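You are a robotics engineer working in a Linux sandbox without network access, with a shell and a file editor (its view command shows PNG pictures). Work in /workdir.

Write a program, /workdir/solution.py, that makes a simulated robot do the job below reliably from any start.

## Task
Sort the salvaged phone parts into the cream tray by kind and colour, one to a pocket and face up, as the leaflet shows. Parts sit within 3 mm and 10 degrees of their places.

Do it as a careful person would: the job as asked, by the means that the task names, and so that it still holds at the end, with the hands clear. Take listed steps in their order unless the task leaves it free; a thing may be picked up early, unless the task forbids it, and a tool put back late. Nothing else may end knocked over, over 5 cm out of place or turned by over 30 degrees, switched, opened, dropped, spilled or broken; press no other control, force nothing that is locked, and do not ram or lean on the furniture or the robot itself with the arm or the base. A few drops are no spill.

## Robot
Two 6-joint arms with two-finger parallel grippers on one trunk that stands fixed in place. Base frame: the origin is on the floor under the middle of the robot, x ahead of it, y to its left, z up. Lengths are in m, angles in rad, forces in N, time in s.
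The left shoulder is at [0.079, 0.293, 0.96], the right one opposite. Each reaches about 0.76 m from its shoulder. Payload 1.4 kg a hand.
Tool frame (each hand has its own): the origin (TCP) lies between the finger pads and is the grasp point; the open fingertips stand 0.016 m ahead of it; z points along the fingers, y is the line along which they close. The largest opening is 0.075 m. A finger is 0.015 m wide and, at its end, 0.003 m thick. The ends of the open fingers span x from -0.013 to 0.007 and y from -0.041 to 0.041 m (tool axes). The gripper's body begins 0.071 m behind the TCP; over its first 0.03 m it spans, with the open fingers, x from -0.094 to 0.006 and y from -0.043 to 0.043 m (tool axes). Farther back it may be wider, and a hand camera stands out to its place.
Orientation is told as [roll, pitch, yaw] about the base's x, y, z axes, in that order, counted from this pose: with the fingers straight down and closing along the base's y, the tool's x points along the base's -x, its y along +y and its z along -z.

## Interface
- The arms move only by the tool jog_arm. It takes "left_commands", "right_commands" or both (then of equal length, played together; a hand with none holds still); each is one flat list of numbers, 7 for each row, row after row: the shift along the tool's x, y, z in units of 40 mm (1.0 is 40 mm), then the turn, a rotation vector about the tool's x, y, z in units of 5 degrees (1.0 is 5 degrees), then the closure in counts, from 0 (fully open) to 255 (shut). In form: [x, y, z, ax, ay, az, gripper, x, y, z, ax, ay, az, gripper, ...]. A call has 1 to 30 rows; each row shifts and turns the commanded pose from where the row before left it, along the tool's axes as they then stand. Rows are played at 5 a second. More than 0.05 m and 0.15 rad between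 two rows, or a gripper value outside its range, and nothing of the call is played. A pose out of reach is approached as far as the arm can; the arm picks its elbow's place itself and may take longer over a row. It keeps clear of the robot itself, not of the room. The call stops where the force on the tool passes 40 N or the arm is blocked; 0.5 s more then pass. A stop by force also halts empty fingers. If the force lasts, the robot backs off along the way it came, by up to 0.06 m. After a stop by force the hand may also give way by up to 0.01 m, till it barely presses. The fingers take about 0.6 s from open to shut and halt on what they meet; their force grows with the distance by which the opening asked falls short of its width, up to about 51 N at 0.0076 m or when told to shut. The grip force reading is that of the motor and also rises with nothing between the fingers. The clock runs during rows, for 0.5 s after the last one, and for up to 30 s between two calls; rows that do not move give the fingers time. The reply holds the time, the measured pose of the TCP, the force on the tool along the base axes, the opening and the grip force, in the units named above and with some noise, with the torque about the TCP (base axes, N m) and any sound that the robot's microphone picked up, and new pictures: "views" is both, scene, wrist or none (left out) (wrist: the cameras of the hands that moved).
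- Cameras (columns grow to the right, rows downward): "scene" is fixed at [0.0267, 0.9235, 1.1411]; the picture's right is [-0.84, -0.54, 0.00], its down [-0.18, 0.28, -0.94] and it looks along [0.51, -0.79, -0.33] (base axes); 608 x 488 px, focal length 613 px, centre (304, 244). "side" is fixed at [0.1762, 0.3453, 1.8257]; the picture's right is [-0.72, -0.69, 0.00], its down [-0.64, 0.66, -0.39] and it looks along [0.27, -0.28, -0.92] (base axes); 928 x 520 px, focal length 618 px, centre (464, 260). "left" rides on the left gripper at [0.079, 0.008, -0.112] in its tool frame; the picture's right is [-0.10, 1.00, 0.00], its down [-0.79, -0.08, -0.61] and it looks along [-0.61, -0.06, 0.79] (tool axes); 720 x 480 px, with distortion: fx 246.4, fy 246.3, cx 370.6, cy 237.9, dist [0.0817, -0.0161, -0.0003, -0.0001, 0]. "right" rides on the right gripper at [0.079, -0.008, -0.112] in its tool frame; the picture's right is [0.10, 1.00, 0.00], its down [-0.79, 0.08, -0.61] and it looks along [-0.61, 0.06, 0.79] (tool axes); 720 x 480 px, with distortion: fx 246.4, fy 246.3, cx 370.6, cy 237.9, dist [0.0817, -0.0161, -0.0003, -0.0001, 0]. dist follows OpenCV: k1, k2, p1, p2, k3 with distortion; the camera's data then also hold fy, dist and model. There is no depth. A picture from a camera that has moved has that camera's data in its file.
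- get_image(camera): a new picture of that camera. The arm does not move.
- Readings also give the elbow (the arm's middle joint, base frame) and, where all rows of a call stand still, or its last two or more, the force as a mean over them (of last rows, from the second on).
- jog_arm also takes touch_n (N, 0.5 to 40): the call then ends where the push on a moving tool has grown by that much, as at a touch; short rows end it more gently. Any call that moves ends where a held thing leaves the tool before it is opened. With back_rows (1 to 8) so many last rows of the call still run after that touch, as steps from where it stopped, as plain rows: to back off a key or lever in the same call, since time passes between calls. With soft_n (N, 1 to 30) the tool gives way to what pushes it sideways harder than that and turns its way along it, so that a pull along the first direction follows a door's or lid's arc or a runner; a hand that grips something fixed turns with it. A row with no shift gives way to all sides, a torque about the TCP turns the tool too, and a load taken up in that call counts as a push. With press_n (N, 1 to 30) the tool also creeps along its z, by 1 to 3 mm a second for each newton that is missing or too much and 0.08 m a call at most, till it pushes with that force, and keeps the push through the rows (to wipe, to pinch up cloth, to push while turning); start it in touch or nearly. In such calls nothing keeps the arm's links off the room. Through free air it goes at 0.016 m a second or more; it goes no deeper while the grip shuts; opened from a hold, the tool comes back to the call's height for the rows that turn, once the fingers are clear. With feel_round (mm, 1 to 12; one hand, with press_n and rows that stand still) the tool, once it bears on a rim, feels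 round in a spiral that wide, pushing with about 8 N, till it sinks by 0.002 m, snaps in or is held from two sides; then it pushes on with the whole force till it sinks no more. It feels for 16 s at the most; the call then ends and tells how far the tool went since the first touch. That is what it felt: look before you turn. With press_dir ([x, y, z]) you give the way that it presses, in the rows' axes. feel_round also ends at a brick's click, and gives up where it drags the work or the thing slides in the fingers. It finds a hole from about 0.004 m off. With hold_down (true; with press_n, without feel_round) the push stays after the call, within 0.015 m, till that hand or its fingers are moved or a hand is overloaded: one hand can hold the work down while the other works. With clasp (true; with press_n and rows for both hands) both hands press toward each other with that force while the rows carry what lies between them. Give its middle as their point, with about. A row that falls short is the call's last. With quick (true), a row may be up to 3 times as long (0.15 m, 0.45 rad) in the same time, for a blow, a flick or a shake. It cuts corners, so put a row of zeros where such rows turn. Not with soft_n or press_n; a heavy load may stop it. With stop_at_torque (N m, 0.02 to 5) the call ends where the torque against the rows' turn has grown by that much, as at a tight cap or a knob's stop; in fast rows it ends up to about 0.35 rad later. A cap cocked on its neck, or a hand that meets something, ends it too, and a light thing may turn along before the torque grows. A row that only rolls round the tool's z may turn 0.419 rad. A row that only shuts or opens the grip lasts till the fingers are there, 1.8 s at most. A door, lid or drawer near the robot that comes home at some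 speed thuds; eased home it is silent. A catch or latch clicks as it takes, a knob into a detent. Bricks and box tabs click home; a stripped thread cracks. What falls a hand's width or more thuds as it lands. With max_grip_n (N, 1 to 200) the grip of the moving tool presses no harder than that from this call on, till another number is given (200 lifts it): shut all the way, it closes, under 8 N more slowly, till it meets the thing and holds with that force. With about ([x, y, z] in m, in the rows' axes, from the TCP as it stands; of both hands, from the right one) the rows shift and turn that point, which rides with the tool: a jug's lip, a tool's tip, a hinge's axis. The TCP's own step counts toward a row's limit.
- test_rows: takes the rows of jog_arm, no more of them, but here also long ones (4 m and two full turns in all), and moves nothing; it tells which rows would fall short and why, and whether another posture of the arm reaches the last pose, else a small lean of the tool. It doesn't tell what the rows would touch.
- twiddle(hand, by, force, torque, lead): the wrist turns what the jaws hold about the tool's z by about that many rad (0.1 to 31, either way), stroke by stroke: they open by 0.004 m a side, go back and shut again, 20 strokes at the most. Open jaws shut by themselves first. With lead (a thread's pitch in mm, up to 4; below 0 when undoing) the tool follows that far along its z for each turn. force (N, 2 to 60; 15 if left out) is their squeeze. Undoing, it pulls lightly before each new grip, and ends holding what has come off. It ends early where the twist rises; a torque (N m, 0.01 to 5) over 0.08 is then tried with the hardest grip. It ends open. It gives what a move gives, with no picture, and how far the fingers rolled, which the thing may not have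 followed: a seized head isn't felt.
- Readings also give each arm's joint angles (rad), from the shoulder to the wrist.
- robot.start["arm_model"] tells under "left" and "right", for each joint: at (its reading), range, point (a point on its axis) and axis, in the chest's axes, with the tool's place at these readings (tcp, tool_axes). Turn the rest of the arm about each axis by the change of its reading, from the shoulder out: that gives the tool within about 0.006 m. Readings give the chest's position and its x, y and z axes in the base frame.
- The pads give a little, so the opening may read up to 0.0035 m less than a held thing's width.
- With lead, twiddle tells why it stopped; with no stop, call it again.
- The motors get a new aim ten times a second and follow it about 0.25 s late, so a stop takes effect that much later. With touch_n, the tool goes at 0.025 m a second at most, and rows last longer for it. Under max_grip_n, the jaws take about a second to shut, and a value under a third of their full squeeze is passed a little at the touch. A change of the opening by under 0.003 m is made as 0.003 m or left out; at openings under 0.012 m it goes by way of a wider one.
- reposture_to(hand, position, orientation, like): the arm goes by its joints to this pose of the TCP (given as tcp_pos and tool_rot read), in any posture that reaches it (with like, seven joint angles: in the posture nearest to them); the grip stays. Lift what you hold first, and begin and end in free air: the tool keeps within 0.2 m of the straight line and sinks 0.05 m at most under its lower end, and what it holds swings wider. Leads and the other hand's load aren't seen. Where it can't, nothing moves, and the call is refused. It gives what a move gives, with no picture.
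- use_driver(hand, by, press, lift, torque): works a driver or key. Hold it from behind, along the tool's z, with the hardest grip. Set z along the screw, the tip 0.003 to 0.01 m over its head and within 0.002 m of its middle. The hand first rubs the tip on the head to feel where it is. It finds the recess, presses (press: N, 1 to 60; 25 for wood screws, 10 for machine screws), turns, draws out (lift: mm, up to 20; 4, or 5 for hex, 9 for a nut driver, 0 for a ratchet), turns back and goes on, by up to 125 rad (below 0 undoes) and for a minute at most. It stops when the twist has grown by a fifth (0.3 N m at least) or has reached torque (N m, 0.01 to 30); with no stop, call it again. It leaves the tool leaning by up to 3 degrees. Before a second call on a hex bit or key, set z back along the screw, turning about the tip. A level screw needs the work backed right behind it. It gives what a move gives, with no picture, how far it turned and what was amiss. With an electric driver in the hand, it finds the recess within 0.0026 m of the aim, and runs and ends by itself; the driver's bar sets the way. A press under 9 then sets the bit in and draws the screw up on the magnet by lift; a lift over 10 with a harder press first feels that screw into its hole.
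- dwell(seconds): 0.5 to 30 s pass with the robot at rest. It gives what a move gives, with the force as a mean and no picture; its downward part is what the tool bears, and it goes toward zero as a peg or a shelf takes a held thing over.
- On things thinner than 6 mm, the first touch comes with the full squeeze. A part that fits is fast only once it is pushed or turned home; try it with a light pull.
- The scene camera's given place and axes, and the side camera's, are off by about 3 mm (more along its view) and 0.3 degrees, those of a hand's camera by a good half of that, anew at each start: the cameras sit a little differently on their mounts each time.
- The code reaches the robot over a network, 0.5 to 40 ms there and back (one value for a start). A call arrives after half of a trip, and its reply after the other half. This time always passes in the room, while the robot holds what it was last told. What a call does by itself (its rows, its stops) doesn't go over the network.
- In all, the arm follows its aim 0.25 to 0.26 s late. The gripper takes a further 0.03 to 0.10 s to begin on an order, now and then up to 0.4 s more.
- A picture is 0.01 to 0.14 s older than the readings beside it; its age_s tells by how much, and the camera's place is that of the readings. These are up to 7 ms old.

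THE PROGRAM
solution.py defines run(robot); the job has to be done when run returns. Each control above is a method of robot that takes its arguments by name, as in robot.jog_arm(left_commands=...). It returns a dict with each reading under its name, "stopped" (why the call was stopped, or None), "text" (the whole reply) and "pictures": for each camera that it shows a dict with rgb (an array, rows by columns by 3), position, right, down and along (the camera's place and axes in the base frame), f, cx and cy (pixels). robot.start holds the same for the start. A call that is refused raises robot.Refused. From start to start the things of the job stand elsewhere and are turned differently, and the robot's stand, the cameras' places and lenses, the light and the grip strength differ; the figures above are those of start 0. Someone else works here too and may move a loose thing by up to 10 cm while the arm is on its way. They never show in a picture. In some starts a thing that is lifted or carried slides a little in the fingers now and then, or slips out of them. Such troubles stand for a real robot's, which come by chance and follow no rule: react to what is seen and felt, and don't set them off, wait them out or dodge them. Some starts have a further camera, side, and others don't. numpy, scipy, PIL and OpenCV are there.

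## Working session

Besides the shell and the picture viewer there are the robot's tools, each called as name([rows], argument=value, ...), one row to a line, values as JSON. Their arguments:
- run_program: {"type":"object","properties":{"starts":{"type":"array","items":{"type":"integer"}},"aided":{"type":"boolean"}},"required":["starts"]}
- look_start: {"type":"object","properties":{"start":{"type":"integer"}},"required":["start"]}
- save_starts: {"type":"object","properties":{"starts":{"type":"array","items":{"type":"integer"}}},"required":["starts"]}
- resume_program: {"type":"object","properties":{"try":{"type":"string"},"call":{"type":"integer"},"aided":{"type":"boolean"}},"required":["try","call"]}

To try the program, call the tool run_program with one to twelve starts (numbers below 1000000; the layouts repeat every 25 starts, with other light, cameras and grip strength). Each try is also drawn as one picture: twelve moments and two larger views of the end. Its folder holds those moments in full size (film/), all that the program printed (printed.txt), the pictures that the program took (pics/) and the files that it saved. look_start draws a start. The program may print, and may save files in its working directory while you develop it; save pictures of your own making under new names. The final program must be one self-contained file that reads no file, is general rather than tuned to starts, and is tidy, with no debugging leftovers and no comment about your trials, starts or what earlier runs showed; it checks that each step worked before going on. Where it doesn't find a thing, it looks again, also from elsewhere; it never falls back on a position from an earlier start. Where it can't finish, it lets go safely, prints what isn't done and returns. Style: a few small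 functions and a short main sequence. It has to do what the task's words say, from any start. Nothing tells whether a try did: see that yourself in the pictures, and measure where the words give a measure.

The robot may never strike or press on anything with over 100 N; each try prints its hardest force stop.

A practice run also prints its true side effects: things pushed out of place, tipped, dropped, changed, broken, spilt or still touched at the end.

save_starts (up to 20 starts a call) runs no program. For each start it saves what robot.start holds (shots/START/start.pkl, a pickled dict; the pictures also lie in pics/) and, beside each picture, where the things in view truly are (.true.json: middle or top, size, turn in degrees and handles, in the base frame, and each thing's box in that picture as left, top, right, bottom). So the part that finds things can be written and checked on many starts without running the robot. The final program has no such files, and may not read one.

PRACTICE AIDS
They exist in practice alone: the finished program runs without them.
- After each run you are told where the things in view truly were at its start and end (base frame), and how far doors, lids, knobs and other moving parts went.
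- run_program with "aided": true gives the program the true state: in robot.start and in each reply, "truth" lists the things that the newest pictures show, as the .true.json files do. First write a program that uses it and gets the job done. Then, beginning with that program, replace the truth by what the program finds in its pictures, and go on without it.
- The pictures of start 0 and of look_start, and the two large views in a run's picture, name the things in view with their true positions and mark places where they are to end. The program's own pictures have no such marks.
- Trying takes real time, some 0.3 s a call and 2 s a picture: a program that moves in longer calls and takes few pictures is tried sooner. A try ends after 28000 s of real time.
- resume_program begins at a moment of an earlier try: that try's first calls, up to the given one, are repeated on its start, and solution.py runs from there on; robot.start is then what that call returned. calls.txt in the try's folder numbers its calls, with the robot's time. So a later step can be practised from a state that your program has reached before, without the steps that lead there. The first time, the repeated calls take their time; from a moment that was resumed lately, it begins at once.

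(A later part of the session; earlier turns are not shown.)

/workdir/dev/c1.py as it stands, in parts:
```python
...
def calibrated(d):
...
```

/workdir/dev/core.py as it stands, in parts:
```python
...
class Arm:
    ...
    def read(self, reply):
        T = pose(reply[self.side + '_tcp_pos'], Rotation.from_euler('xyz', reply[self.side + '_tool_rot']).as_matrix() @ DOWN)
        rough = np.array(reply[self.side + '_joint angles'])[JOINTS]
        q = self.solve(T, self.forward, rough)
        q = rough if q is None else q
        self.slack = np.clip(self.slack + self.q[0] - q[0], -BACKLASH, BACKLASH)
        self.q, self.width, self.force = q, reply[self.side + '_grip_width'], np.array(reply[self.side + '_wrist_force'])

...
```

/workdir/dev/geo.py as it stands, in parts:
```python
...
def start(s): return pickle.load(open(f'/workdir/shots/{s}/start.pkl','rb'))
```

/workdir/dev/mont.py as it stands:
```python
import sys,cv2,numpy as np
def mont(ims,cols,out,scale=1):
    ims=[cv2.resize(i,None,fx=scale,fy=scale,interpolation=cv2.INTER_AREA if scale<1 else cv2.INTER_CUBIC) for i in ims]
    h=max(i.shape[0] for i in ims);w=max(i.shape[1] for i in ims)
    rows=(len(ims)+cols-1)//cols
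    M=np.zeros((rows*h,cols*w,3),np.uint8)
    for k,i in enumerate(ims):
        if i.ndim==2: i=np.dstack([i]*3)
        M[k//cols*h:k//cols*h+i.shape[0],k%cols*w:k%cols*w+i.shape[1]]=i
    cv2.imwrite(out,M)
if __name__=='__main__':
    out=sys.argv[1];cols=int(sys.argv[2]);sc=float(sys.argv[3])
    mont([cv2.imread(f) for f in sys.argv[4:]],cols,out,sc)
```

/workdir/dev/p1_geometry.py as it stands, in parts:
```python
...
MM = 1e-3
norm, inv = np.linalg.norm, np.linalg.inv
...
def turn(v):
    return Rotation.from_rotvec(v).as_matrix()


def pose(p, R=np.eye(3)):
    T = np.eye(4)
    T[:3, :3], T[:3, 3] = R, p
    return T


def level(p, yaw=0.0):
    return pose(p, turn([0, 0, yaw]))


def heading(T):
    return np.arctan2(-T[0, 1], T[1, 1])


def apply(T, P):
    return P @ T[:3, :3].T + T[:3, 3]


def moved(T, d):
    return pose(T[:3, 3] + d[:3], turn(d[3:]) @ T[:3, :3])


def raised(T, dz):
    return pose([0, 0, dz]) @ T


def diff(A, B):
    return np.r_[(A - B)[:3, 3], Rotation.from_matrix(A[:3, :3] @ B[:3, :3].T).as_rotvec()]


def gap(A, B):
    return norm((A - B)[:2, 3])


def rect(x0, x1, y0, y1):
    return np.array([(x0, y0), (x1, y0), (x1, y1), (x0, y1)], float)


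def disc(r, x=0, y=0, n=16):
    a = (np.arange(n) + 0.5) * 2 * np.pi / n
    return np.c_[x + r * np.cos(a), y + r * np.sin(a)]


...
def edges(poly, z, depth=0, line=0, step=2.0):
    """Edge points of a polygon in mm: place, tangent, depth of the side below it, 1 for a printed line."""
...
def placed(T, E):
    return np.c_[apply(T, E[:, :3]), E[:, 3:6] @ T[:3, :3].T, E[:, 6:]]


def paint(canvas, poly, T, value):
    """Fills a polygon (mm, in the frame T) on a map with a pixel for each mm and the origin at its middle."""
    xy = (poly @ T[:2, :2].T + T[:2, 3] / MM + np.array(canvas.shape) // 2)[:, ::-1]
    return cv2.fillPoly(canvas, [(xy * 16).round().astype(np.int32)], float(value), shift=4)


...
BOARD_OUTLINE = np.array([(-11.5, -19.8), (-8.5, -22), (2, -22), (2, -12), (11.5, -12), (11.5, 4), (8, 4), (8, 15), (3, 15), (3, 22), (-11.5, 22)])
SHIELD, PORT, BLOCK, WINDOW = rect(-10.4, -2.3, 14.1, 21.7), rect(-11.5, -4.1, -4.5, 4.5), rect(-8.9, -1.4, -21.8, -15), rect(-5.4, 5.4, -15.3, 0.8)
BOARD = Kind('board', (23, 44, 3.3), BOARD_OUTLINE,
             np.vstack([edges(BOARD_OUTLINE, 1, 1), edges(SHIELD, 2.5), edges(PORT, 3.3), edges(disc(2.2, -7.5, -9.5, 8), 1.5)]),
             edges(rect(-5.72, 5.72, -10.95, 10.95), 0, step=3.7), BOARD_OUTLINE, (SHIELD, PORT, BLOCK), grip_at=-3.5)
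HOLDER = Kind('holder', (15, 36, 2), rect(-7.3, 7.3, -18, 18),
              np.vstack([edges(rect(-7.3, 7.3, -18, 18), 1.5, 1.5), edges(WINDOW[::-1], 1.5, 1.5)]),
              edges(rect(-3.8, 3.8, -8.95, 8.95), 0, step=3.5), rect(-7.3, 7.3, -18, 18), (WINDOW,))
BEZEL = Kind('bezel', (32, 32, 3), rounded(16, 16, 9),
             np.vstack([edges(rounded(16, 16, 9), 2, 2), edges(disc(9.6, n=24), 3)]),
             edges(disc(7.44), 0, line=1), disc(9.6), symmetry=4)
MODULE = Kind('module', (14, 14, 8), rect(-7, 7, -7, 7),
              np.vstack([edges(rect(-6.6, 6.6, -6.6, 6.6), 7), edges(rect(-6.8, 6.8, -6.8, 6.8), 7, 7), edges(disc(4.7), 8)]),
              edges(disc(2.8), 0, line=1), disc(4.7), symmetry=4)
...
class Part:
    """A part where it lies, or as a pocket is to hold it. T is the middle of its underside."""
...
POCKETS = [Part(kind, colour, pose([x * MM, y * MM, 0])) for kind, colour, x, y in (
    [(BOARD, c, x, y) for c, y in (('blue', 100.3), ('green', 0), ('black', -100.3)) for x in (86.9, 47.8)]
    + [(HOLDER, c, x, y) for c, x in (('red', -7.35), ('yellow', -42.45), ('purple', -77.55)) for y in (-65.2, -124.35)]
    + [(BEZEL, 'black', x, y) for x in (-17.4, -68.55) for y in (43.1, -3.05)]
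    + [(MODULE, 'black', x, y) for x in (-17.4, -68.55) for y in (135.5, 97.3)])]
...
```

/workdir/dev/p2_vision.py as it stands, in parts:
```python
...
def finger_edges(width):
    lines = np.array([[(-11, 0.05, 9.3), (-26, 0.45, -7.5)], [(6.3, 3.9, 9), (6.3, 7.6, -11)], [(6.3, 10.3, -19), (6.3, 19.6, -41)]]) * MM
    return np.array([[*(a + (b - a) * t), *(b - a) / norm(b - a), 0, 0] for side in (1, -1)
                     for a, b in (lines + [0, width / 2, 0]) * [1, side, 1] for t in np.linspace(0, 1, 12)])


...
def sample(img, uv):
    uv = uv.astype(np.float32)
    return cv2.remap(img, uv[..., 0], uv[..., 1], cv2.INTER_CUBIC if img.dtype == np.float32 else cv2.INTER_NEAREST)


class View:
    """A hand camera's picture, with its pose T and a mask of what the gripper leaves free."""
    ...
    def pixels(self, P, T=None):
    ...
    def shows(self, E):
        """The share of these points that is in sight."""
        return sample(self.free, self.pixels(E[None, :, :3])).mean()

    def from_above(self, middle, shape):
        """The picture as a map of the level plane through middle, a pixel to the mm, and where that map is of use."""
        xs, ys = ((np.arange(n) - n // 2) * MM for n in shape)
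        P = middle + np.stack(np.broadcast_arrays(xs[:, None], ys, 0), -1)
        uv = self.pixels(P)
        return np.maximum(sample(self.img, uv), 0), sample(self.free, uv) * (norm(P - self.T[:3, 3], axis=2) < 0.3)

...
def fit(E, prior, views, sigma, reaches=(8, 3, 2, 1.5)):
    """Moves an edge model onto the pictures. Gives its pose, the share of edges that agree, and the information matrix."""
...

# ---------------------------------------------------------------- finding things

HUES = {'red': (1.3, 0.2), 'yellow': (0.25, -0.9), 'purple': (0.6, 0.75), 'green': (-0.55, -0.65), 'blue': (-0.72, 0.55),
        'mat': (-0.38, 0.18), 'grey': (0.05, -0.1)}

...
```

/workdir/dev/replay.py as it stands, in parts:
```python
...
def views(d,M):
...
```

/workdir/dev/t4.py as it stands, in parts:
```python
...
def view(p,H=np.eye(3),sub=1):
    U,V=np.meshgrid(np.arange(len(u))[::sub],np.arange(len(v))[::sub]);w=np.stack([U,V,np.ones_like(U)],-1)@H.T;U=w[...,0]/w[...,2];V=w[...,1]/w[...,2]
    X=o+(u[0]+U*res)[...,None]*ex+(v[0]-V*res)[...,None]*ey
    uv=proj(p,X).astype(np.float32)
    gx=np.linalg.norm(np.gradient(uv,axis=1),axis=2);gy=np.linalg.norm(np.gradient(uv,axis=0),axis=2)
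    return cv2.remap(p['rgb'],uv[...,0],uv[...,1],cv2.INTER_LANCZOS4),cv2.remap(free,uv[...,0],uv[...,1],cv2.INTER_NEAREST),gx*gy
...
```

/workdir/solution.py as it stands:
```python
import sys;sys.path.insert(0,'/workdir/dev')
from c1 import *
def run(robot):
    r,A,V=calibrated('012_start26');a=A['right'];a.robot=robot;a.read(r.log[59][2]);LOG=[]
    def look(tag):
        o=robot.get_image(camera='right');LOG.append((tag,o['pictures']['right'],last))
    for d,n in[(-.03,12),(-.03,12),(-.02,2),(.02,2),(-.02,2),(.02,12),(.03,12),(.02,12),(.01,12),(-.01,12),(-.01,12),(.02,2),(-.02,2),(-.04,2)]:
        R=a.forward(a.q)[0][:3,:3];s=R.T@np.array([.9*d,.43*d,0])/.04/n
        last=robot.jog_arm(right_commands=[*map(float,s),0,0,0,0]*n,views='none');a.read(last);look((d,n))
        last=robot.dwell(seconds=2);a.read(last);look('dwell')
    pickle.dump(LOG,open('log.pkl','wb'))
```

View /workdir/dev/m1.png

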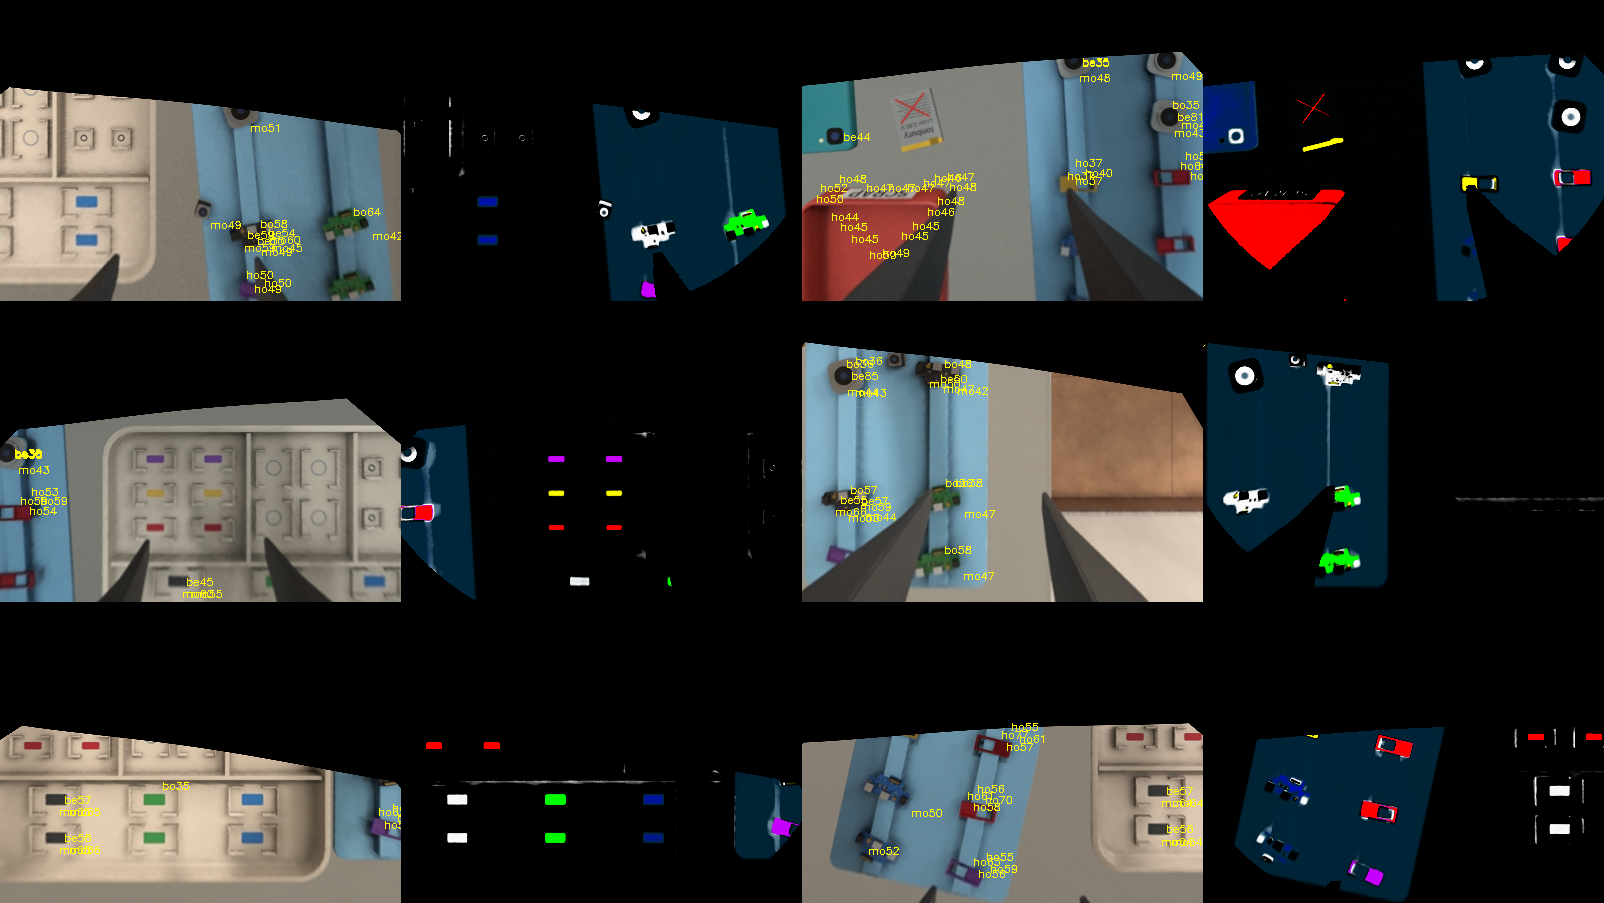

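```bash
cd /workdir/dev; python - <<'E'
s=open('p2_vision.py').read()
s=s[:s.index("HUES = {")]+'''HUES = {BOARD: {'blue': (-0.6, 0.45), 'green': (-0.5, -0.6), 'black': (0.05, 0)},
        HOLDER: {'red': (1.3, 0.2), 'yellow': (0.25, -0.9), 'purple': (0.55, 0.7)}}


def matches(feature, valid, poly, holes, yaws, least):
    """Poses on a map at which the feature is high in a shape and low around it, with their correlation, the best first."""
    half, scores = int(norm(poly, axis=1).max() + 4), []
    feature, valid = (cv2.copyMakeBorder(m.astype(np.float32), *[half] * 4, cv2.BORDER_CONSTANT) for m in (feature, valid))
    for yaw in yaws:
        T = level([0, 0, 0], yaw)
        shape = paint(np.zeros((2 * half + 1,) * 2, np.float32), poly, T, 1)
        window = cv2.dilate(shape, np.ones((7, 7)))
        for hole in holes:
            paint(shape, hole, T, 0)
        n = window.sum()
        shape = (shape - shape.sum() / n) * window
        both, mean, square = (cv2.matchTemplate(m, t / n, cv2.TM_CCORR) for m, t in ((feature, shape), (feature, window), (feature ** 2, window)))
        scores.append(both / np.sqrt((square - mean ** 2 + 0.02) * (shape ** 2).sum() / n))
    best, which = np.max(scores, 0) * valid[half:-half, half:-half], np.argmax(scores, 0)
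    peaks = np.argwhere((best == cv2.dilate(best, np.ones((13, 13)))) & (best > least))
    return [(level([*(p - np.array(best.shape) // 2) * MM, 0], yaws[which[*p]]), best[*p]) for p in sorted(peaks, key=lambda p: -best[*p])]


def colour_of(kind, view, T):
    if kind not in HUES:
        return 'black'
    spots = np.array([(x * MM, y * MM, MM) for x in (-2, 0, 2, 4) for y in (6, 8, 10, 12)])
    logs = np.log(np.median(sample(view.img, view.pixels(apply(T, spots)[None]))[0], 0) + 12)
    return min(HUES[kind], key=lambda colour: norm(logs[::2] - logs[1] - HUES[kind][colour]))


def find_parts(view, height, kinds=(BOARD, HOLDER, BEZEL, MODULE)):
    """The parts that a picture seems to show. height gives the height of the ground at a point."""
    eye, found = view.T[:3, 3], []
    middle = np.r_[eye[:2] + 0.1 * view.T[:2, 2], 0.003]
    img, valid = view.from_above(middle, (341, 421))
    red, green, blue = np.moveaxis(np.log(img + 12), 2, 0)
    for kind in kinds:
        feature = red - np.minimum(green, blue) if kind is HOLDER else -red if kind is BOARD else -green
        yaws = np.radians(np.arange(0, 360, 12)) if kind.symmetry == 1 else [0]
        for T, score in matches(feature, valid, kind.tinted, kind.holes, yaws, 0.45)[:12]:
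            ray, top = middle + T[:3, 3] - eye, kind.size[2] * MM
            p = middle + T[:3, 3]
            for _ in range(2):
                p = eye + ray * (height(p) + top - eye[2]) / ray[2]
            starts = [heading(T)] if kind.symmetry == 1 else np.radians([0, 22, 45, 68])
            T, share, _ = max((fit(kind.edges, level(p - [0, 0, top], a), [view], LYING, (5, 3, 2, 1.5)) for a in starts), key=lambda f: f[1])
            if view.shows(placed(T, kind.edges)) > 0.85:
                found.append(Part(kind, colour_of(kind, view, T), T, share * score))
                found[-1].dbg = share, score
    return found
'''
s=s.replace("# ---------------------------------------------------------------- finding things\n\n","# ---------------------------------------------------------------- finding things\n\nLYING = [0.002, 0.002, 0.002, 0.05, 0.05, 0.12]\n")
open('p2_vision.py','w').write(s)
E
cat > c12.py <<'E'
import c1,time,sys
from mont import mont
exec(open('p1_geometry.py').read()+open('p2_vision.py').read())
np.set_printoptions(precision=1,suppress=True,linewidth=200)
for d in('012_start25','012_start26'):
    r,A,V=c1.calibrated(d);F=[];t=time.time()
    for o in V[4:]:
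        if o.i==60: continue
        v=View(o.lens,o.arm.mount,o.width);v.T=o.T
        F+=find_parts(v,lambda p:0. if abs(p[0])<.11 and abs(p[1])<.17 else -.007 if abs(p[1])<.2 else 0.0)
    print(d,time.time()-t);F.sort(key=lambda p:-p.trust);C=[]
    for p in F:
        for c in C:
            if c[0].kind is p.kind and gap(c[0].T,p.T)<.01: c.append(p);break
        else: C.append([p])
    for k in(BOARD,HOLDER,BEZEL,MODULE):
        for c in [c for c in C if c[0].kind is k][:9 if k.symmetry==1 else 8]: print(c[0],(c[0].T[:3,3]*1e3).round(),round(np.degrees(heading(c[0].T))),' '.join(f'{p.colour[:3] if p.colour!=c[0].colour else ""}{p.dbg[0]*100:.0f}/{p.dbg[1]*100:.0f}' for p in c))
E
python c12.py
```

```text
012_start25 13.898920774459839
black board [ 80. 269.   2.] 12 86/47
black board [-56. 347.   2.] -1 79/50 29/47 21/48
blue board [ 104. -361.   -1.] -81 32/52 bla9/46
black board [ -51. -260.   -3.] 91 33/50
black board [-61. 336.  -3.] -83 30/50 18/49
black board [ 76. 259.  -1.] -94 30/50 29/51 29/47
green board [121. 376.   3.] -48 23/49
green board [ 60. 370.   3.] -50 22/50 bla22/48
black board [  45. -344.    2.] -58 21/51 blu20/49
red holder [ -25. -266.    2.] 1 90/88 88/82 81/86 82/82 73/82 80/73 26/65
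red holder [  43. -263.    0.] -176 91/81 84/76 76/78 76/79
yellow holder [ -19. -360.    2.] -179 83/87 81/87 83/81 77/79
yellow holder [-115.  342.    4.] -15 84/86 81/78
purple holder [ 107. -259.    1.] -7 77/64
red holder [  45. -284.    1.] 5 37/67 35/66 35/64 32/65
red holder [ -25. -246.    2.] -178 36/68 37/65 36/66 34/68 34/66 31/64
yellow holder [-108.  361.   -0.] 163 36/67 30/68 29/66
yellow holder [ -18. -379.    1.] 1 33/68 32/67 30/65 28/67
bezel [-46. 254.   1.] 17 84/90 75/88
bezel [ -87. -270.    3.] 81 76/90 77/86 74/88 65/90 75/47
bezel [-142. -367.    1.] 16 68/89 68/88
bezel [-142. -271.    0.] 77 64/89 62/88 83/53
bezel [ -67. -604.   -0.] 11 39/81 34/82
bezel [  44. -272.   -2.] 2 36/77 31/75 32/66 19/78 20/70
bezel [  44. -106.   -2.] 2 41/59 41/59 27/58
bezel [ 45. -94.  -1.] -1 40/59
module [-181.   -4.   -8.] 11 92/59 90/57
module [-140. -159.   -8.] 9 88/60 87/60 79/64 74/65
module [-183.  128.   -7.] 42 85/59 74/54 68/50
module [ 54. 215.  -1.] 70 69/67 66/62 61/66 50/65
module [-118.  332.   -0.] -15 58/70 53/50
module [ 64. 375.  -1.] 23 49/76 40/70 38/72
module [  38. -103.    0.] -1 57/64 54/63 44/63 46/61 43/64 39/63 39/63 35/64 33/62
module [ -19. -352.   -1.] 0 56/62 51/55
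012_start26 13.14300799369812
black board [ 19. 237.   3.] 6 88/49 71/52 71/49
black board [-108.  329.    2.] -6 78/45 76/46
black board [  94. -398.   -1.] -110 34/49 blu30/49 20/48
black board [-89.  66.   1.] 76 28/46 17/48 16/47
black board [  40. -100.    1.] 80 28/46 21/46
black board [ 76. 247.   1.] 81 27/47
black board [ 18. 222.  -1.] -67 24/50 22/48 15/48
black board [-112.  316.    0.] -70 24/49 22/52 13/48
blue board [  39. -367.   -2.] -84 24/48 bla18/51
red holder [   1. -269.    3.] -15 92/88 92/82 86/84 86/83 91/76 83/77
red holder [  67. -284.    2.] 169 92/85 91/79 85/84 86/79
yellow holder [ -18. -362.    1.] 165 84/82 78/81
yellow holder [-167.  329.    3.] -21 81/79 70/80
purple holder [ 130. -298.    1.] -23 90/69
purple holder [ 77. 235.   1.] 164 90/68 78/69 72/74 71/70
red holder [   5. -250.    1.] 166 41/67 37/68 36/68 37/67 35/68 34/68
red holder [  63. -303.    2.] -13 38/65 36/66 34/67 25/65 16/65
purple holder [ 71. 217.   1.] -17 38/63 36/62 27/62 25/62
bezel [ -60. -257.    2.] 65 90/90 83/90 81/90 76/87 81/71 82/57
bezel [-106.  236.    1.] 14 87/89 81/89 78/90
bezel [-114. -244.    2.] 60 83/90 84/88 80/88
bezel [-138. -333.    1.] 89 80/91 71/90
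bezel [ -68. -604.   -0.] 9 35/82 28/82
bezel [  43. -105.   -2.] -1 43/58 41/58 36/57 25/58
bezel [ 44. -95.  -3.] -4 41/59
bezel [  63. -295.    1.] 25 38/62 26/77 28/61 20/77
module [-142.  179.   -8.] 24 83/59 75/58
module [-124.  288.   -1.] 5 67/63 73/56 64/50
module [ 15. 344.  -1.] 19 54/76 39/76 43/66 33/70 31/72
module [-171.  320.   -0.] 67 56/72 46/53
module [ 86. 294.  -1.] 17 72/55 67/59
module [ 78. 344.  -1.] 17 51/76 51/75 40/69 34/72
module [ -17. -353.   -1.] 74 54/67
module [ -55. -373.   -1.] 37 59/61
```

```bash
cd /workdir/dev; rm -f m1.png; cat > c13.py <<'E'
import c1,time,sys
from mont import mont
exec(open('p1_geometry.py').read()+open('p2_vision.py').read())
r,A,V=c1.calibrated('012_start26');ims=[]
for i,c in((7,(.019,.237)),(6,(.015,.329)),(16,(.039,-.367))):
    o=V[i];v=View(o.lens,o.arm.mount,o.width);v.T=o.T
    img,ok=v.from_above(np.r_[c,.003],(61,61));f=-np.log(img[...,0]+12)
    m=matches(f,ok,BOARD.tinted,BOARD.holes,np.radians(np.arange(0,360,12)),.3);print([(T[:2,3],np.degrees(heading(T)),s) for T,s in m])
    sh=paint(np.zeros((61,61),np.float32),BOARD.tinted,m[0][0],255)
    for h in BOARD.holes: paint(sh,h,m[0][0],0)
    ims+=[np.clip(img[...,::-1],0,255).astype(np.uint8),cv2.normalize(f,None,0,255,32).astype(np.uint8),sh.astype(np.uint8)]
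mont(ims,9,'m1.png',2.8)
E
python c13.py
```

```text
[(array([-0.,  0.]), np.float64(-0.0), np.float32(0.49086246)), (array([ 0., -0.]), np.float64(-59.999999999999986), np.float32(0.47096935)), (array([-0.,  0.]), np.float64(-84.00000000000003), np.float32(0.39109492))]
[(array([-0.,  0.]), np.float64(-84.00000000000003), np.float32(0.44101527)), (array([ 0., -0.]), np.float64(-167.99999999999997), np.float32(0.435853))]
[(array([0., 0.]), np.float64(-84.00000000000003), np.float32(0.4781717))]
```

View /workdir/dev/m1.png

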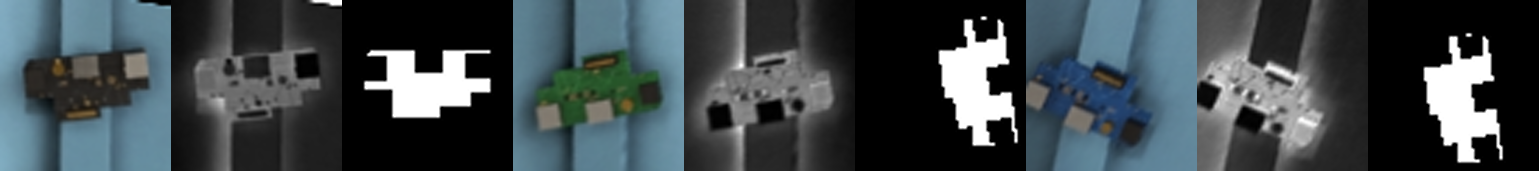

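```bash
cd /workdir/dev; python - <<'E'
s=open('p1_geometry.py').read()
s=s.replace("SHIELD, PORT, BLOCK, WINDOW = rect(-10.4, -2.3, 14.1, 21.7), rect(-11.5, -4.1, -4.5, 4.5), rect(-8.9, -1.4, -21.8, -15), rect(-5.4, 5.4, -15.3, 0.8)","SHIELD, PORT, WINDOW = rect(-10.4, -2.3, 14.1, 21.7), rect(-11.5, -4.1, -4.5, 4.5), rect(-5.4, 5.4, -15.3, 0.8)").replace("(SHIELD, PORT, BLOCK)","(SHIELD, PORT)")
s=s.replace("edges(disc(4.7), 8)]","edges(disc(4.7), 8), edges(disc(2.3, n=8), 8)]")
open('p1_geometry.py','w').write(s)
s=open('p2_vision.py').read()
s=s.replace("""    for kind in kinds:
        feature = red - np.minimum(green, blue) if kind is HOLDER else -red if kind is BOARD else -green
""","""    for kind, feature in ((BOARD, -blue), (BOARD, 3 * (blue - green)), (HOLDER, red - np.minimum(green, blue)), (BEZEL, -green), (MODULE, -green)):
        if kind not in kinds or not valid.any():
            continue
        feature = np.where(valid, feature - np.median(feature[valid > 0]), 0)
""")
open('p2_vision.py','w').write(s)
E
python c12.py | grep -v holder
```

```text
012_start25 17.76989769935608
black board [ 80. 269.   2.] 12 87/79 71/73 40/61
black board [-57. 347.   2.] -1 79/79 72/72 81/61 72/67
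green board [ 67. 359.   1.] -164 64/71 62/72 60/70
green board [130. 365.   1.] -165 63/69
blue board [ 109. -353.    1.] -15 72/54 23/49
black board [  46. -258.    3.] 6 36/55 36/50 31/53
black board [ 101. -263.    3.] 179 37/47 31/46
black board [ 50. 167.   1.] -87 38/46
black board [ -26. -271.    1.] -179 35/47 31/49 29/50 26/48 23/52 21/50 18/52 12/48
bezel [-46. 254.   1.] 17 84/90 75/88
bezel [-142. -275.    1.] -16 81/89 64/89 62/88
bezel [ -87. -270.    3.] 81 76/90 77/86 74/88 65/90
bezel [-142. -367.    1.] 16 68/89 68/88
bezel [ -67. -605.   -1.] 6 34/82 39/57
bezel [  44. -272.   -2.] 2 36/77 31/75 19/78 20/70
bezel [  44. -106.   -2.] 2 41/59 41/59 27/58
bezel [ 45. -94.  -1.] -1 40/59
module [-181.   -4.   -8.] 11 91/59 89/57
module [-140. -159.   -8.] 8 87/60 85/60 77/64 75/65
module [-183.  128.   -7.] 42 86/59 72/54 67/50
module [ 54. 215.  -1.] 71 69/67 69/62 62/66
module [-118.  332.   -0.] 74 55/70 50/50 24/53
module [ 64. 375.  -1.] 23 46/76 38/70 36/72
module [  38. -103.    0.] -1 51/64 48/63 40/64 39/63 35/63 35/63 32/68 29/62
module [ -25. -277.   -2.] 1 53/59 46/62 31/58 33/52 28/54
012_start26 18.06905221939087
black board [ 19. 238.   3.] 6 88/74 73/73 72/72 84/58
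black board [-108.  329.    2.] -6 79/72 76/71 75/62
green board [ 16. 329.   2.] -170 74/76 68/65 64/66 40/58 23/53
green board [ 80. 328.   1.] -170 74/68 69/66 74/60
black board [  5. -42.   0.] 86 42/53
black board [  60. -297.    2.] 83 37/54 32/54 19/50 16/50
black board [  71. -281.    2.] -9 40/48 37/47 30/46
black board [ 59. 465.   1.] -179 38/50
black board [  -3. -287.   -2.] -103 36/51
bezel [ -60. -257.    2.] 65 90/90 83/90 81/90 76/87
bezel [-106.  236.    1.] 14 87/89 81/89 78/90 77/82
bezel [-114. -244.    2.] 60 83/90 84/88 80/88
bezel [-138. -333.    1.] 89 80/91 71/90
bezel [ -68. -604.   -0.] 9 35/82 28/82
bezel [  43. -105.   -2.] -1 43/58 41/58 36/57 25/58
bezel [  63. -295.    1.] 25 38/64 26/77 28/61 20/77
bezel [ 44. -95.  -3.] -4 41/59
module [-142.  179.   -7.] 24 82/59 77/58 62/52
module [-125.  288.   -1.] 5 70/63 74/56 65/61
module [ 86. 294.  -1.] 17 74/55 67/59
module [ 15. 344.  -1.] 19 51/76 37/76 40/67 33/70 29/72
module [ -55. -373.   -1.] 36 63/61
module [-171.  320.   -0.] 67 51/72 43/53
module [ 78. 344.  -1.] 17 48/76 48/75 38/69 34/72
module [ -17. -354.   -2.] 73 54/67
```

```bash
cd /workdir/dev; cat > p3_tray.py <<'E'


LABELS = {'blue': (-1.1, -0.6, -0.1), 'green': (-1, -0.4, -1), 'black': (-1.4, -1.3, -1.2),
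          'red': (-0.2, -1.3, -1.1), 'yellow': (0, -0.2, -0.8), 'purple': (-0.5, -0.9, -0.1)}
MARKS = np.vstack([placed(pocket.T, pocket.kind.mark) for pocket in POCKETS])


def find_tray(view):
    """The tray's pose in a picture, from its coloured labels, or None."""
    tint = np.log((view.img + 8) / (cv2.medianBlur(view.lens['rgb'], 41) + 8.0))
    count, blobs, stats, centres = cv2.connectedComponentsWithStats((tint.min(2) < -0.45) * view.free)
    pairs = []
    for i in range(1, count):
        if 15 < stats[i, 4] < 1500:
            colour = np.median(tint[blobs == i], 0)
            name = max(LABELS, key=lambda c: colour @ LABELS[c] / norm(LABELS[c]))
            pairs += [(*pocket.T[:3, 3], *centres[i]) for pocket in POCKETS[:12] if pocket.colour == name]
    if len(pairs) < 10:
        return None
    P, uv = np.hsplit(np.array(pairs), [3])
    K = np.array([[view.lens['f'], 0, view.lens['cx']], [0, view.lens['fy'], view.lens['cy']], [0, 0, 1]])
    dice, best = np.random.default_rng(0), (4, None)
    for _ in range(4000):
        pick = dice.choice(len(P), 3, replace=False)
        for r, t in zip(*cv2.solveP3P(P[pick], uv[pick], K, np.array(view.lens['dist']), cv2.SOLVEPNP_AP3P)[1:]):
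            T = view.T @ pose(t.ravel(), turn(np.nan_to_num(r.ravel())))
            if np.trace(T[:3, :3]) > 2.93 and abs(T[2, 3]) < 0.06:
                best = max(best, (np.exp(-((view.pixels(apply(T, P)) - uv) ** 2).sum(1) / 9).sum(), T), key=lambda b: b[0])
    if best[1] is not None:
        T, share, _ = fit(MARKS, best[1], [view], [0.002] * 3 + [0.01] * 3, (6, 3, 2, 1.5))
        return T if share > 0.55 else None
E
cat > p4_arm.py <<'E'


# ---------------------------------------------------------------- arms

JOINTS = [0, 1, 3, 4, 5, 6]
DOWN = np.diag([-1.0, 1.0, -1.0])
TIP = np.array([0.007, 0, 0.016])  # the lowest corner of the fingers, in the tool's frame
WIDE = 0.075
LAG_UP, LAG_DOWN = np.array([6, 15, 9, 6, 6, 7]) * MM, np.array([6, 21, 9, 8, 6, 7]) * MM  # how far friction keeps each joint behind its aim
BACKLASH = 0.0033
# An arm's reading errors: six joint offsets, the hand's pose on the wrist, the size of the backlash, the place of the base.
ERROR_SIGMA = np.r_[[0.015] * 6, [0.005] * 3, [0.04] * 3, 0.4, 0.2, 0.2, 0.005]
MODEL_NOISE = np.diag(np.square([0.0008] * 3 + [0.0035] * 3))


def hand(tip, yaw=0.0, lean=0.0):
    """The tool's pose with the fingertips at tip, pointing down and, by lean, ahead."""
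    R = turn([0, 0, yaw]) @ turn([0, -lean, 0]) @ DOWN
    return pose(np.asarray(tip) - R @ TIP, R)


class Arm:
    """One arm. It learns from its camera where the hand truly is, and allows for friction when it moves."""

    def __init__(self, robot, side):
        self.robot, self.side, self.sign = robot, side, 1 if side == 'left' else -1
        model = robot.start['arm_model'][side]
        chest = pose(robot.start['chest position'], Rotation.from_matrix(np.array(robot.start['chest axes']).T).as_matrix())
        self.zero, self.limits = np.array(model['at'])[JOINTS], np.array(model['range'])[JOINTS]
        self.points, self.axes = apply(chest, np.array(model['point'])[JOINTS]), np.array(model['axis'])[JOINTS] @ chest[:3, :3].T
        self.axes /= norm(self.axes, axis=1, keepdims=True)
        self.tool = chest @ pose(model['tcp'], Rotation.from_matrix(np.array(model['tool_axes']).T).as_matrix())
        self.errors, self.doubt = np.r_[np.zeros(15), -0.727], np.diag(ERROR_SIGMA ** 2)
        self.fix, self.slack, self.opening, self.q = np.eye(4), 0.0, WIDE, self.zero
        self.read(robot.start)
        self.aim = self.q
        self.mount = self.given_mount = inv(self.forward(self.q)[0]) @ View(robot.start['pictures'][side]).T

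    def forward(self, q):
        T, axes, points = np.eye(4), [], []
        for R, axis, point in zip(turn(self.axes * (q - self.zero)[:, None]), self.axes, self.points):
            axes.append(T[:3, :3] @ axis)
            points.append(apply(T, point))
            T = T @ pose(point - R @ point, R)
        T = T @ self.tool
        return T, np.hstack([np.cross(axes, T[:3, 3] - points), axes]).T

    def model(self, q, slack, errors):
        T, J = self.forward(q + errors[:6] + np.eye(6)[0] * slack * (1 + errors[12]))
        return pose(errors[13:]) @ T @ moved(np.eye(4), errors[6:12]), J

    def true(self, q):
        T, J = self.model(q, self.slack, self.errors)
        return self.fix @ T, J

    @property
    def T(self):
        return self.true(self.q)[0]

    @property
    def base(self):
        return self.errors[13:]

    def solve(self, T, place, q):
        for _ in range(15):
            F, J = place(q)
            e = diff(T, F)
            if abs(e).max() < 2e-5:
                return q
            d = np.linalg.solve(J.T @ J + 1e-6 * np.eye(6), J.T @ e)
            q = np.clip(q + d / max(1, abs(d).max() / 0.7), *self.limits.T)

    def joints(self, T, bend=0.5):
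        """The readings at which the hand is truly at T with the elbow bent, as a straight arm sways. None if out of reach."""
        dx, dy = (T[:3, 3] - self.base - self.points[0])[:2]
        azimuth = np.arctan2(dy, dx)
        q = self.solve(T, self.true, np.array([azimuth, 0.8, 1.4, 0.8, 1.57, (azimuth - heading(T) + np.pi) % (2 * np.pi) - np.pi]))
        if q is not None and q[2] > bend and (abs(q - self.limits.mean(1)) < np.ptp(self.limits, axis=1) / 2 - bend / 8).all():
            return q

    def reaches(self, *poses):
        return all(self.joints(T, 0.7) is not None for T in poses)

    def read(self, reply):
        T = pose(reply[self.side + '_tcp_pos'], Rotation.from_euler('xyz', reply[self.side + '_tool_rot']).as_matrix() @ DOWN)
        rough = np.array(reply[self.side + '_joint angles'])[JOINTS]
        q = self.solve(T, self.forward, rough)
        q = rough if q is None else q
        self.slack = np.clip(self.slack + self.q[0] - q[0], -BACKLASH, BACKLASH)
        self.q, self.width = q, reply[self.side + '_grip_width']

    def jog(self, steps, **options):
        rows = [float(v) for step in steps for v in (*step, 255 * (1 - self.opening / WIDE))]
        reply = self.robot.jog_arm(**{self.side + '_commands': rows}, views='none', **options)
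        self.read(reply)
        if reply['stopped']:
            self.aim = self.q
        return not reply['stopped']

    def drive(self, aim):
        """Takes the commanded pose to that of the joint angles aim, with an even rise or fall. False if the arm was stopped."""
        A, B = self.forward(self.aim)[0], self.forward(aim)[0]
        n = int(max(norm((B - A)[:3, 3]) / 0.03, abs(aim - self.aim).sum() / 0.14)) + 1
        path = [self.forward(q)[0] for q in np.linspace(self.aim, aim, n + 1)]
        path = [raised(T, z - T[2, 3]) for T, z in zip(path, np.linspace(A[2, 3], B[2, 3], n + 1))]
        steps = [diff(inv(a) @ b, np.eye(4)) / ([0.04] * 3 + [np.radians(5)] * 3) for a, b in zip(path, path[1:] + [B])]
        self.aim = aim
        return all(self.jog(steps[i:i + 30]) for i in range(0, len(steps), 30))

    def step(self, change):
        """Turns the joints by change, allowing for their friction."""
        way = np.sign(change) * (abs(change) > 0.0015)
        lag = (LAG_UP - LAG_DOWN + way * (LAG_UP + LAG_DOWN)) / 2
        done = self.drive(self.q + change + lag)
        if done:
            self.aim = self.aim + 0.5 * abs(way) * (self.q + lag - self.aim)
        return done

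    def go(self, T, within=0.008, tries=6):
        for _ in range(tries):
            q = self.joints(T)
            if q is None or not self.step(q - self.q):
                return False
            if norm(diff(T, self.T)[:3]) < within:
                return True
        return False

    def look(self):
        view = View(self.robot.get_image(camera=self.side)['pictures'][self.side], self.mount, self.width)
        q = self.solve(view.T @ inv(self.given_mount), self.forward, self.q)
        view.q, view.slack = self.q if q is None else q, self.slack
        view.T = self.model(view.q, view.slack, self.errors)[0] @ self.mount
        return view

    def find_fingers(self, view):
        """Sets where the camera sits on the hand, from the outlines of the open fingers."""
        bare = View(view.lens)
        bare.T = self.given_mount
        T, share, _ = fit(finger_edges(self.width), np.eye(4), [bare], [0.002] * 3 + [0.003] * 3, (9, 3, 2, 1.5))
        if share > 0.6:
            view.T = view.T @ inv(self.mount) @ inv(T) @ self.given_mount
            self.mount = inv(T) @ self.given_mount
        return share > 0.6

    def learn(self, view, T, H):
        """Updates the reading errors from a picture that showed the hand at T, with information H."""
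        noise, errors = inv(H + np.eye(6)) + MODEL_NOISE, self.errors
        for _ in range(4):
            F = self.model(view.q, view.slack, errors)[0]
            J = np.array([diff(self.model(view.q, view.slack, errors + d)[0], F) * 1e5 for d in np.eye(16) * 1e-5]).T
            gain = self.doubt @ J.T @ inv(J @ self.doubt @ J.T + noise)
            before, errors = errors, self.errors + gain @ (diff(T, F) + J @ (errors - self.errors))
            if abs(errors - before).max() < 0.005:
                break
        self.errors, self.doubt = errors, self.doubt - gain @ J @ self.doubt

    def localise(self, view, landmarks):
        """Sets the camera's pose from the readings and the landmarks in the picture. True if these were seen."""
        centre = pose((view.T @ inv(self.mount))[:3, 3])
        T, share, H = fit(placed(inv(centre), landmarks), centre, [view], [0.0025] * 3 + [0.008] * 3, (12, 5, 3, 2, 1.5))
        seen = centre @ inv(T) @ view.T @ inv(self.mount)
        if share > 0.5:
            self.learn(view, seen, H)
        F = self.model(view.q, view.slack, self.errors)[0]
        T = moved(F, np.linalg.solve(H + inv(MODEL_NOISE) / 2, H @ diff(seen, F)) * (share > 0.5))
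        view.T, view.share, self.fix = T @ self.mount, share, T @ inv(F)
        return share > 0.5
E
cat > x_survey.py <<'E'


def park(arm):
    arm.go(raised(arm.T, max(0, 0.1 - arm.T[2, 3])), 0.02)
    arm.go(hand(arm.base + [0.27, 0.45 * arm.sign, 0.9]), 0.03)


def calibrate(arm):
    for x, y, z in ((0.42, 0.05 + 0.08 * arm.sign, 0.93), (0.40, 0.05, 0.86), (0.36, 0.1 * arm.sign, 0.9), (0.46, 0.14 * arm.sign, 0.9)):
        arm.go(hand(arm.base + [x, y, z], 0, 0.15), 0.02)
        view = arm.look()
        T = find_tray(view) if arm.find_fingers(view) else None
        print(arm.side, None if T is None else diff(T, np.eye(4)) * 1e3)
        if T is not None:
            view.T = inv(T) @ view.T
            if arm.localise(view, MARKS):
                return True
    return False


def run(robot):
    np.set_printoptions(precision=1, suppress=True, linewidth=200)
    L, R = arms = [Arm(robot, s) for s in ('left', 'right')]
    park(R)
    for arm, ys in ((L, (0.03, 0.2, 0.36)), (R, (-0.09, -0.26, -0.42))):
        calibrate(arm)
        for k, y in enumerate(ys):
            for x in (-0.15, -0.05, 0.04, 0.11)[:4 if k else 3][::(-1) ** k]:
                T = next((T for z in (0.06,) for lean in np.arange(max(0, 5 * (x - 0.01)), 0.8, 0.05) if arm.reaches(T := hand([x, y, z], 0, lean))), None)
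                if T is None or not arm.go(T, 0.012):
                    print('fail', arm.side, x, y, T is None)
                    continue
                view = arm.look()
                if not arm.localise(view, MARKS):
                    print('unseen', arm.side, x, y, view.share, view.shows(MARKS))
        park(arm)
E
cat > log.py <<'E'


class Recorder:
    def __init__(s,robot):
        s.r=robot;s.start=robot.start;s.Refused=robot.Refused;s.log=[];s.views=[]
    def __getattr__(s,name):
        def call(**k):
            o=getattr(s.r,name)(**k)
            s.log.append((name,k,{**o,'pictures':{c:{a:b for a,b in p.items() if a!='rgb'} for c,p in o.get('pictures',{}).items()}}))
            return o
        return call
    def save(s):
        import pickle
        pickle.dump((s.start,s.log),open('log.pkl','wb'))
        pickle.dump([(i,a.side,a.mount,w,v.T,getattr(v,'share',0),n) for i,a,w,v,n in s.views],open('views.pkl','wb'))
_run,_look=run,Arm.look
def run(robot):
    np.set_printoptions(precision=1,suppress=True,linewidth=200)
    r=Recorder(robot)
    class Light: pass
    def look(a):
        for k,e in enumerate(r.views[:-40]):
            if isinstance(e[3],View): l=Light();l.T=e[3].T;l.share=getattr(e[3],'share',0);r.views[k]=(*e[:3],l,e[4])
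        v=_look(a);import sys
        r.views.append((len(r.log)-1,a,a.width,v,sys._getframe(2).f_code.co_name));return v
    Arm.look=look
    try: _run(r)
    finally: r.save()
E
cat p1_geometry.py p2_vision.py p3_tray.py p4_arm.py x_survey.py log.py > ../solution.py; python -c "exec(open('../solution.py').read())"
```

```text
(no output)
```

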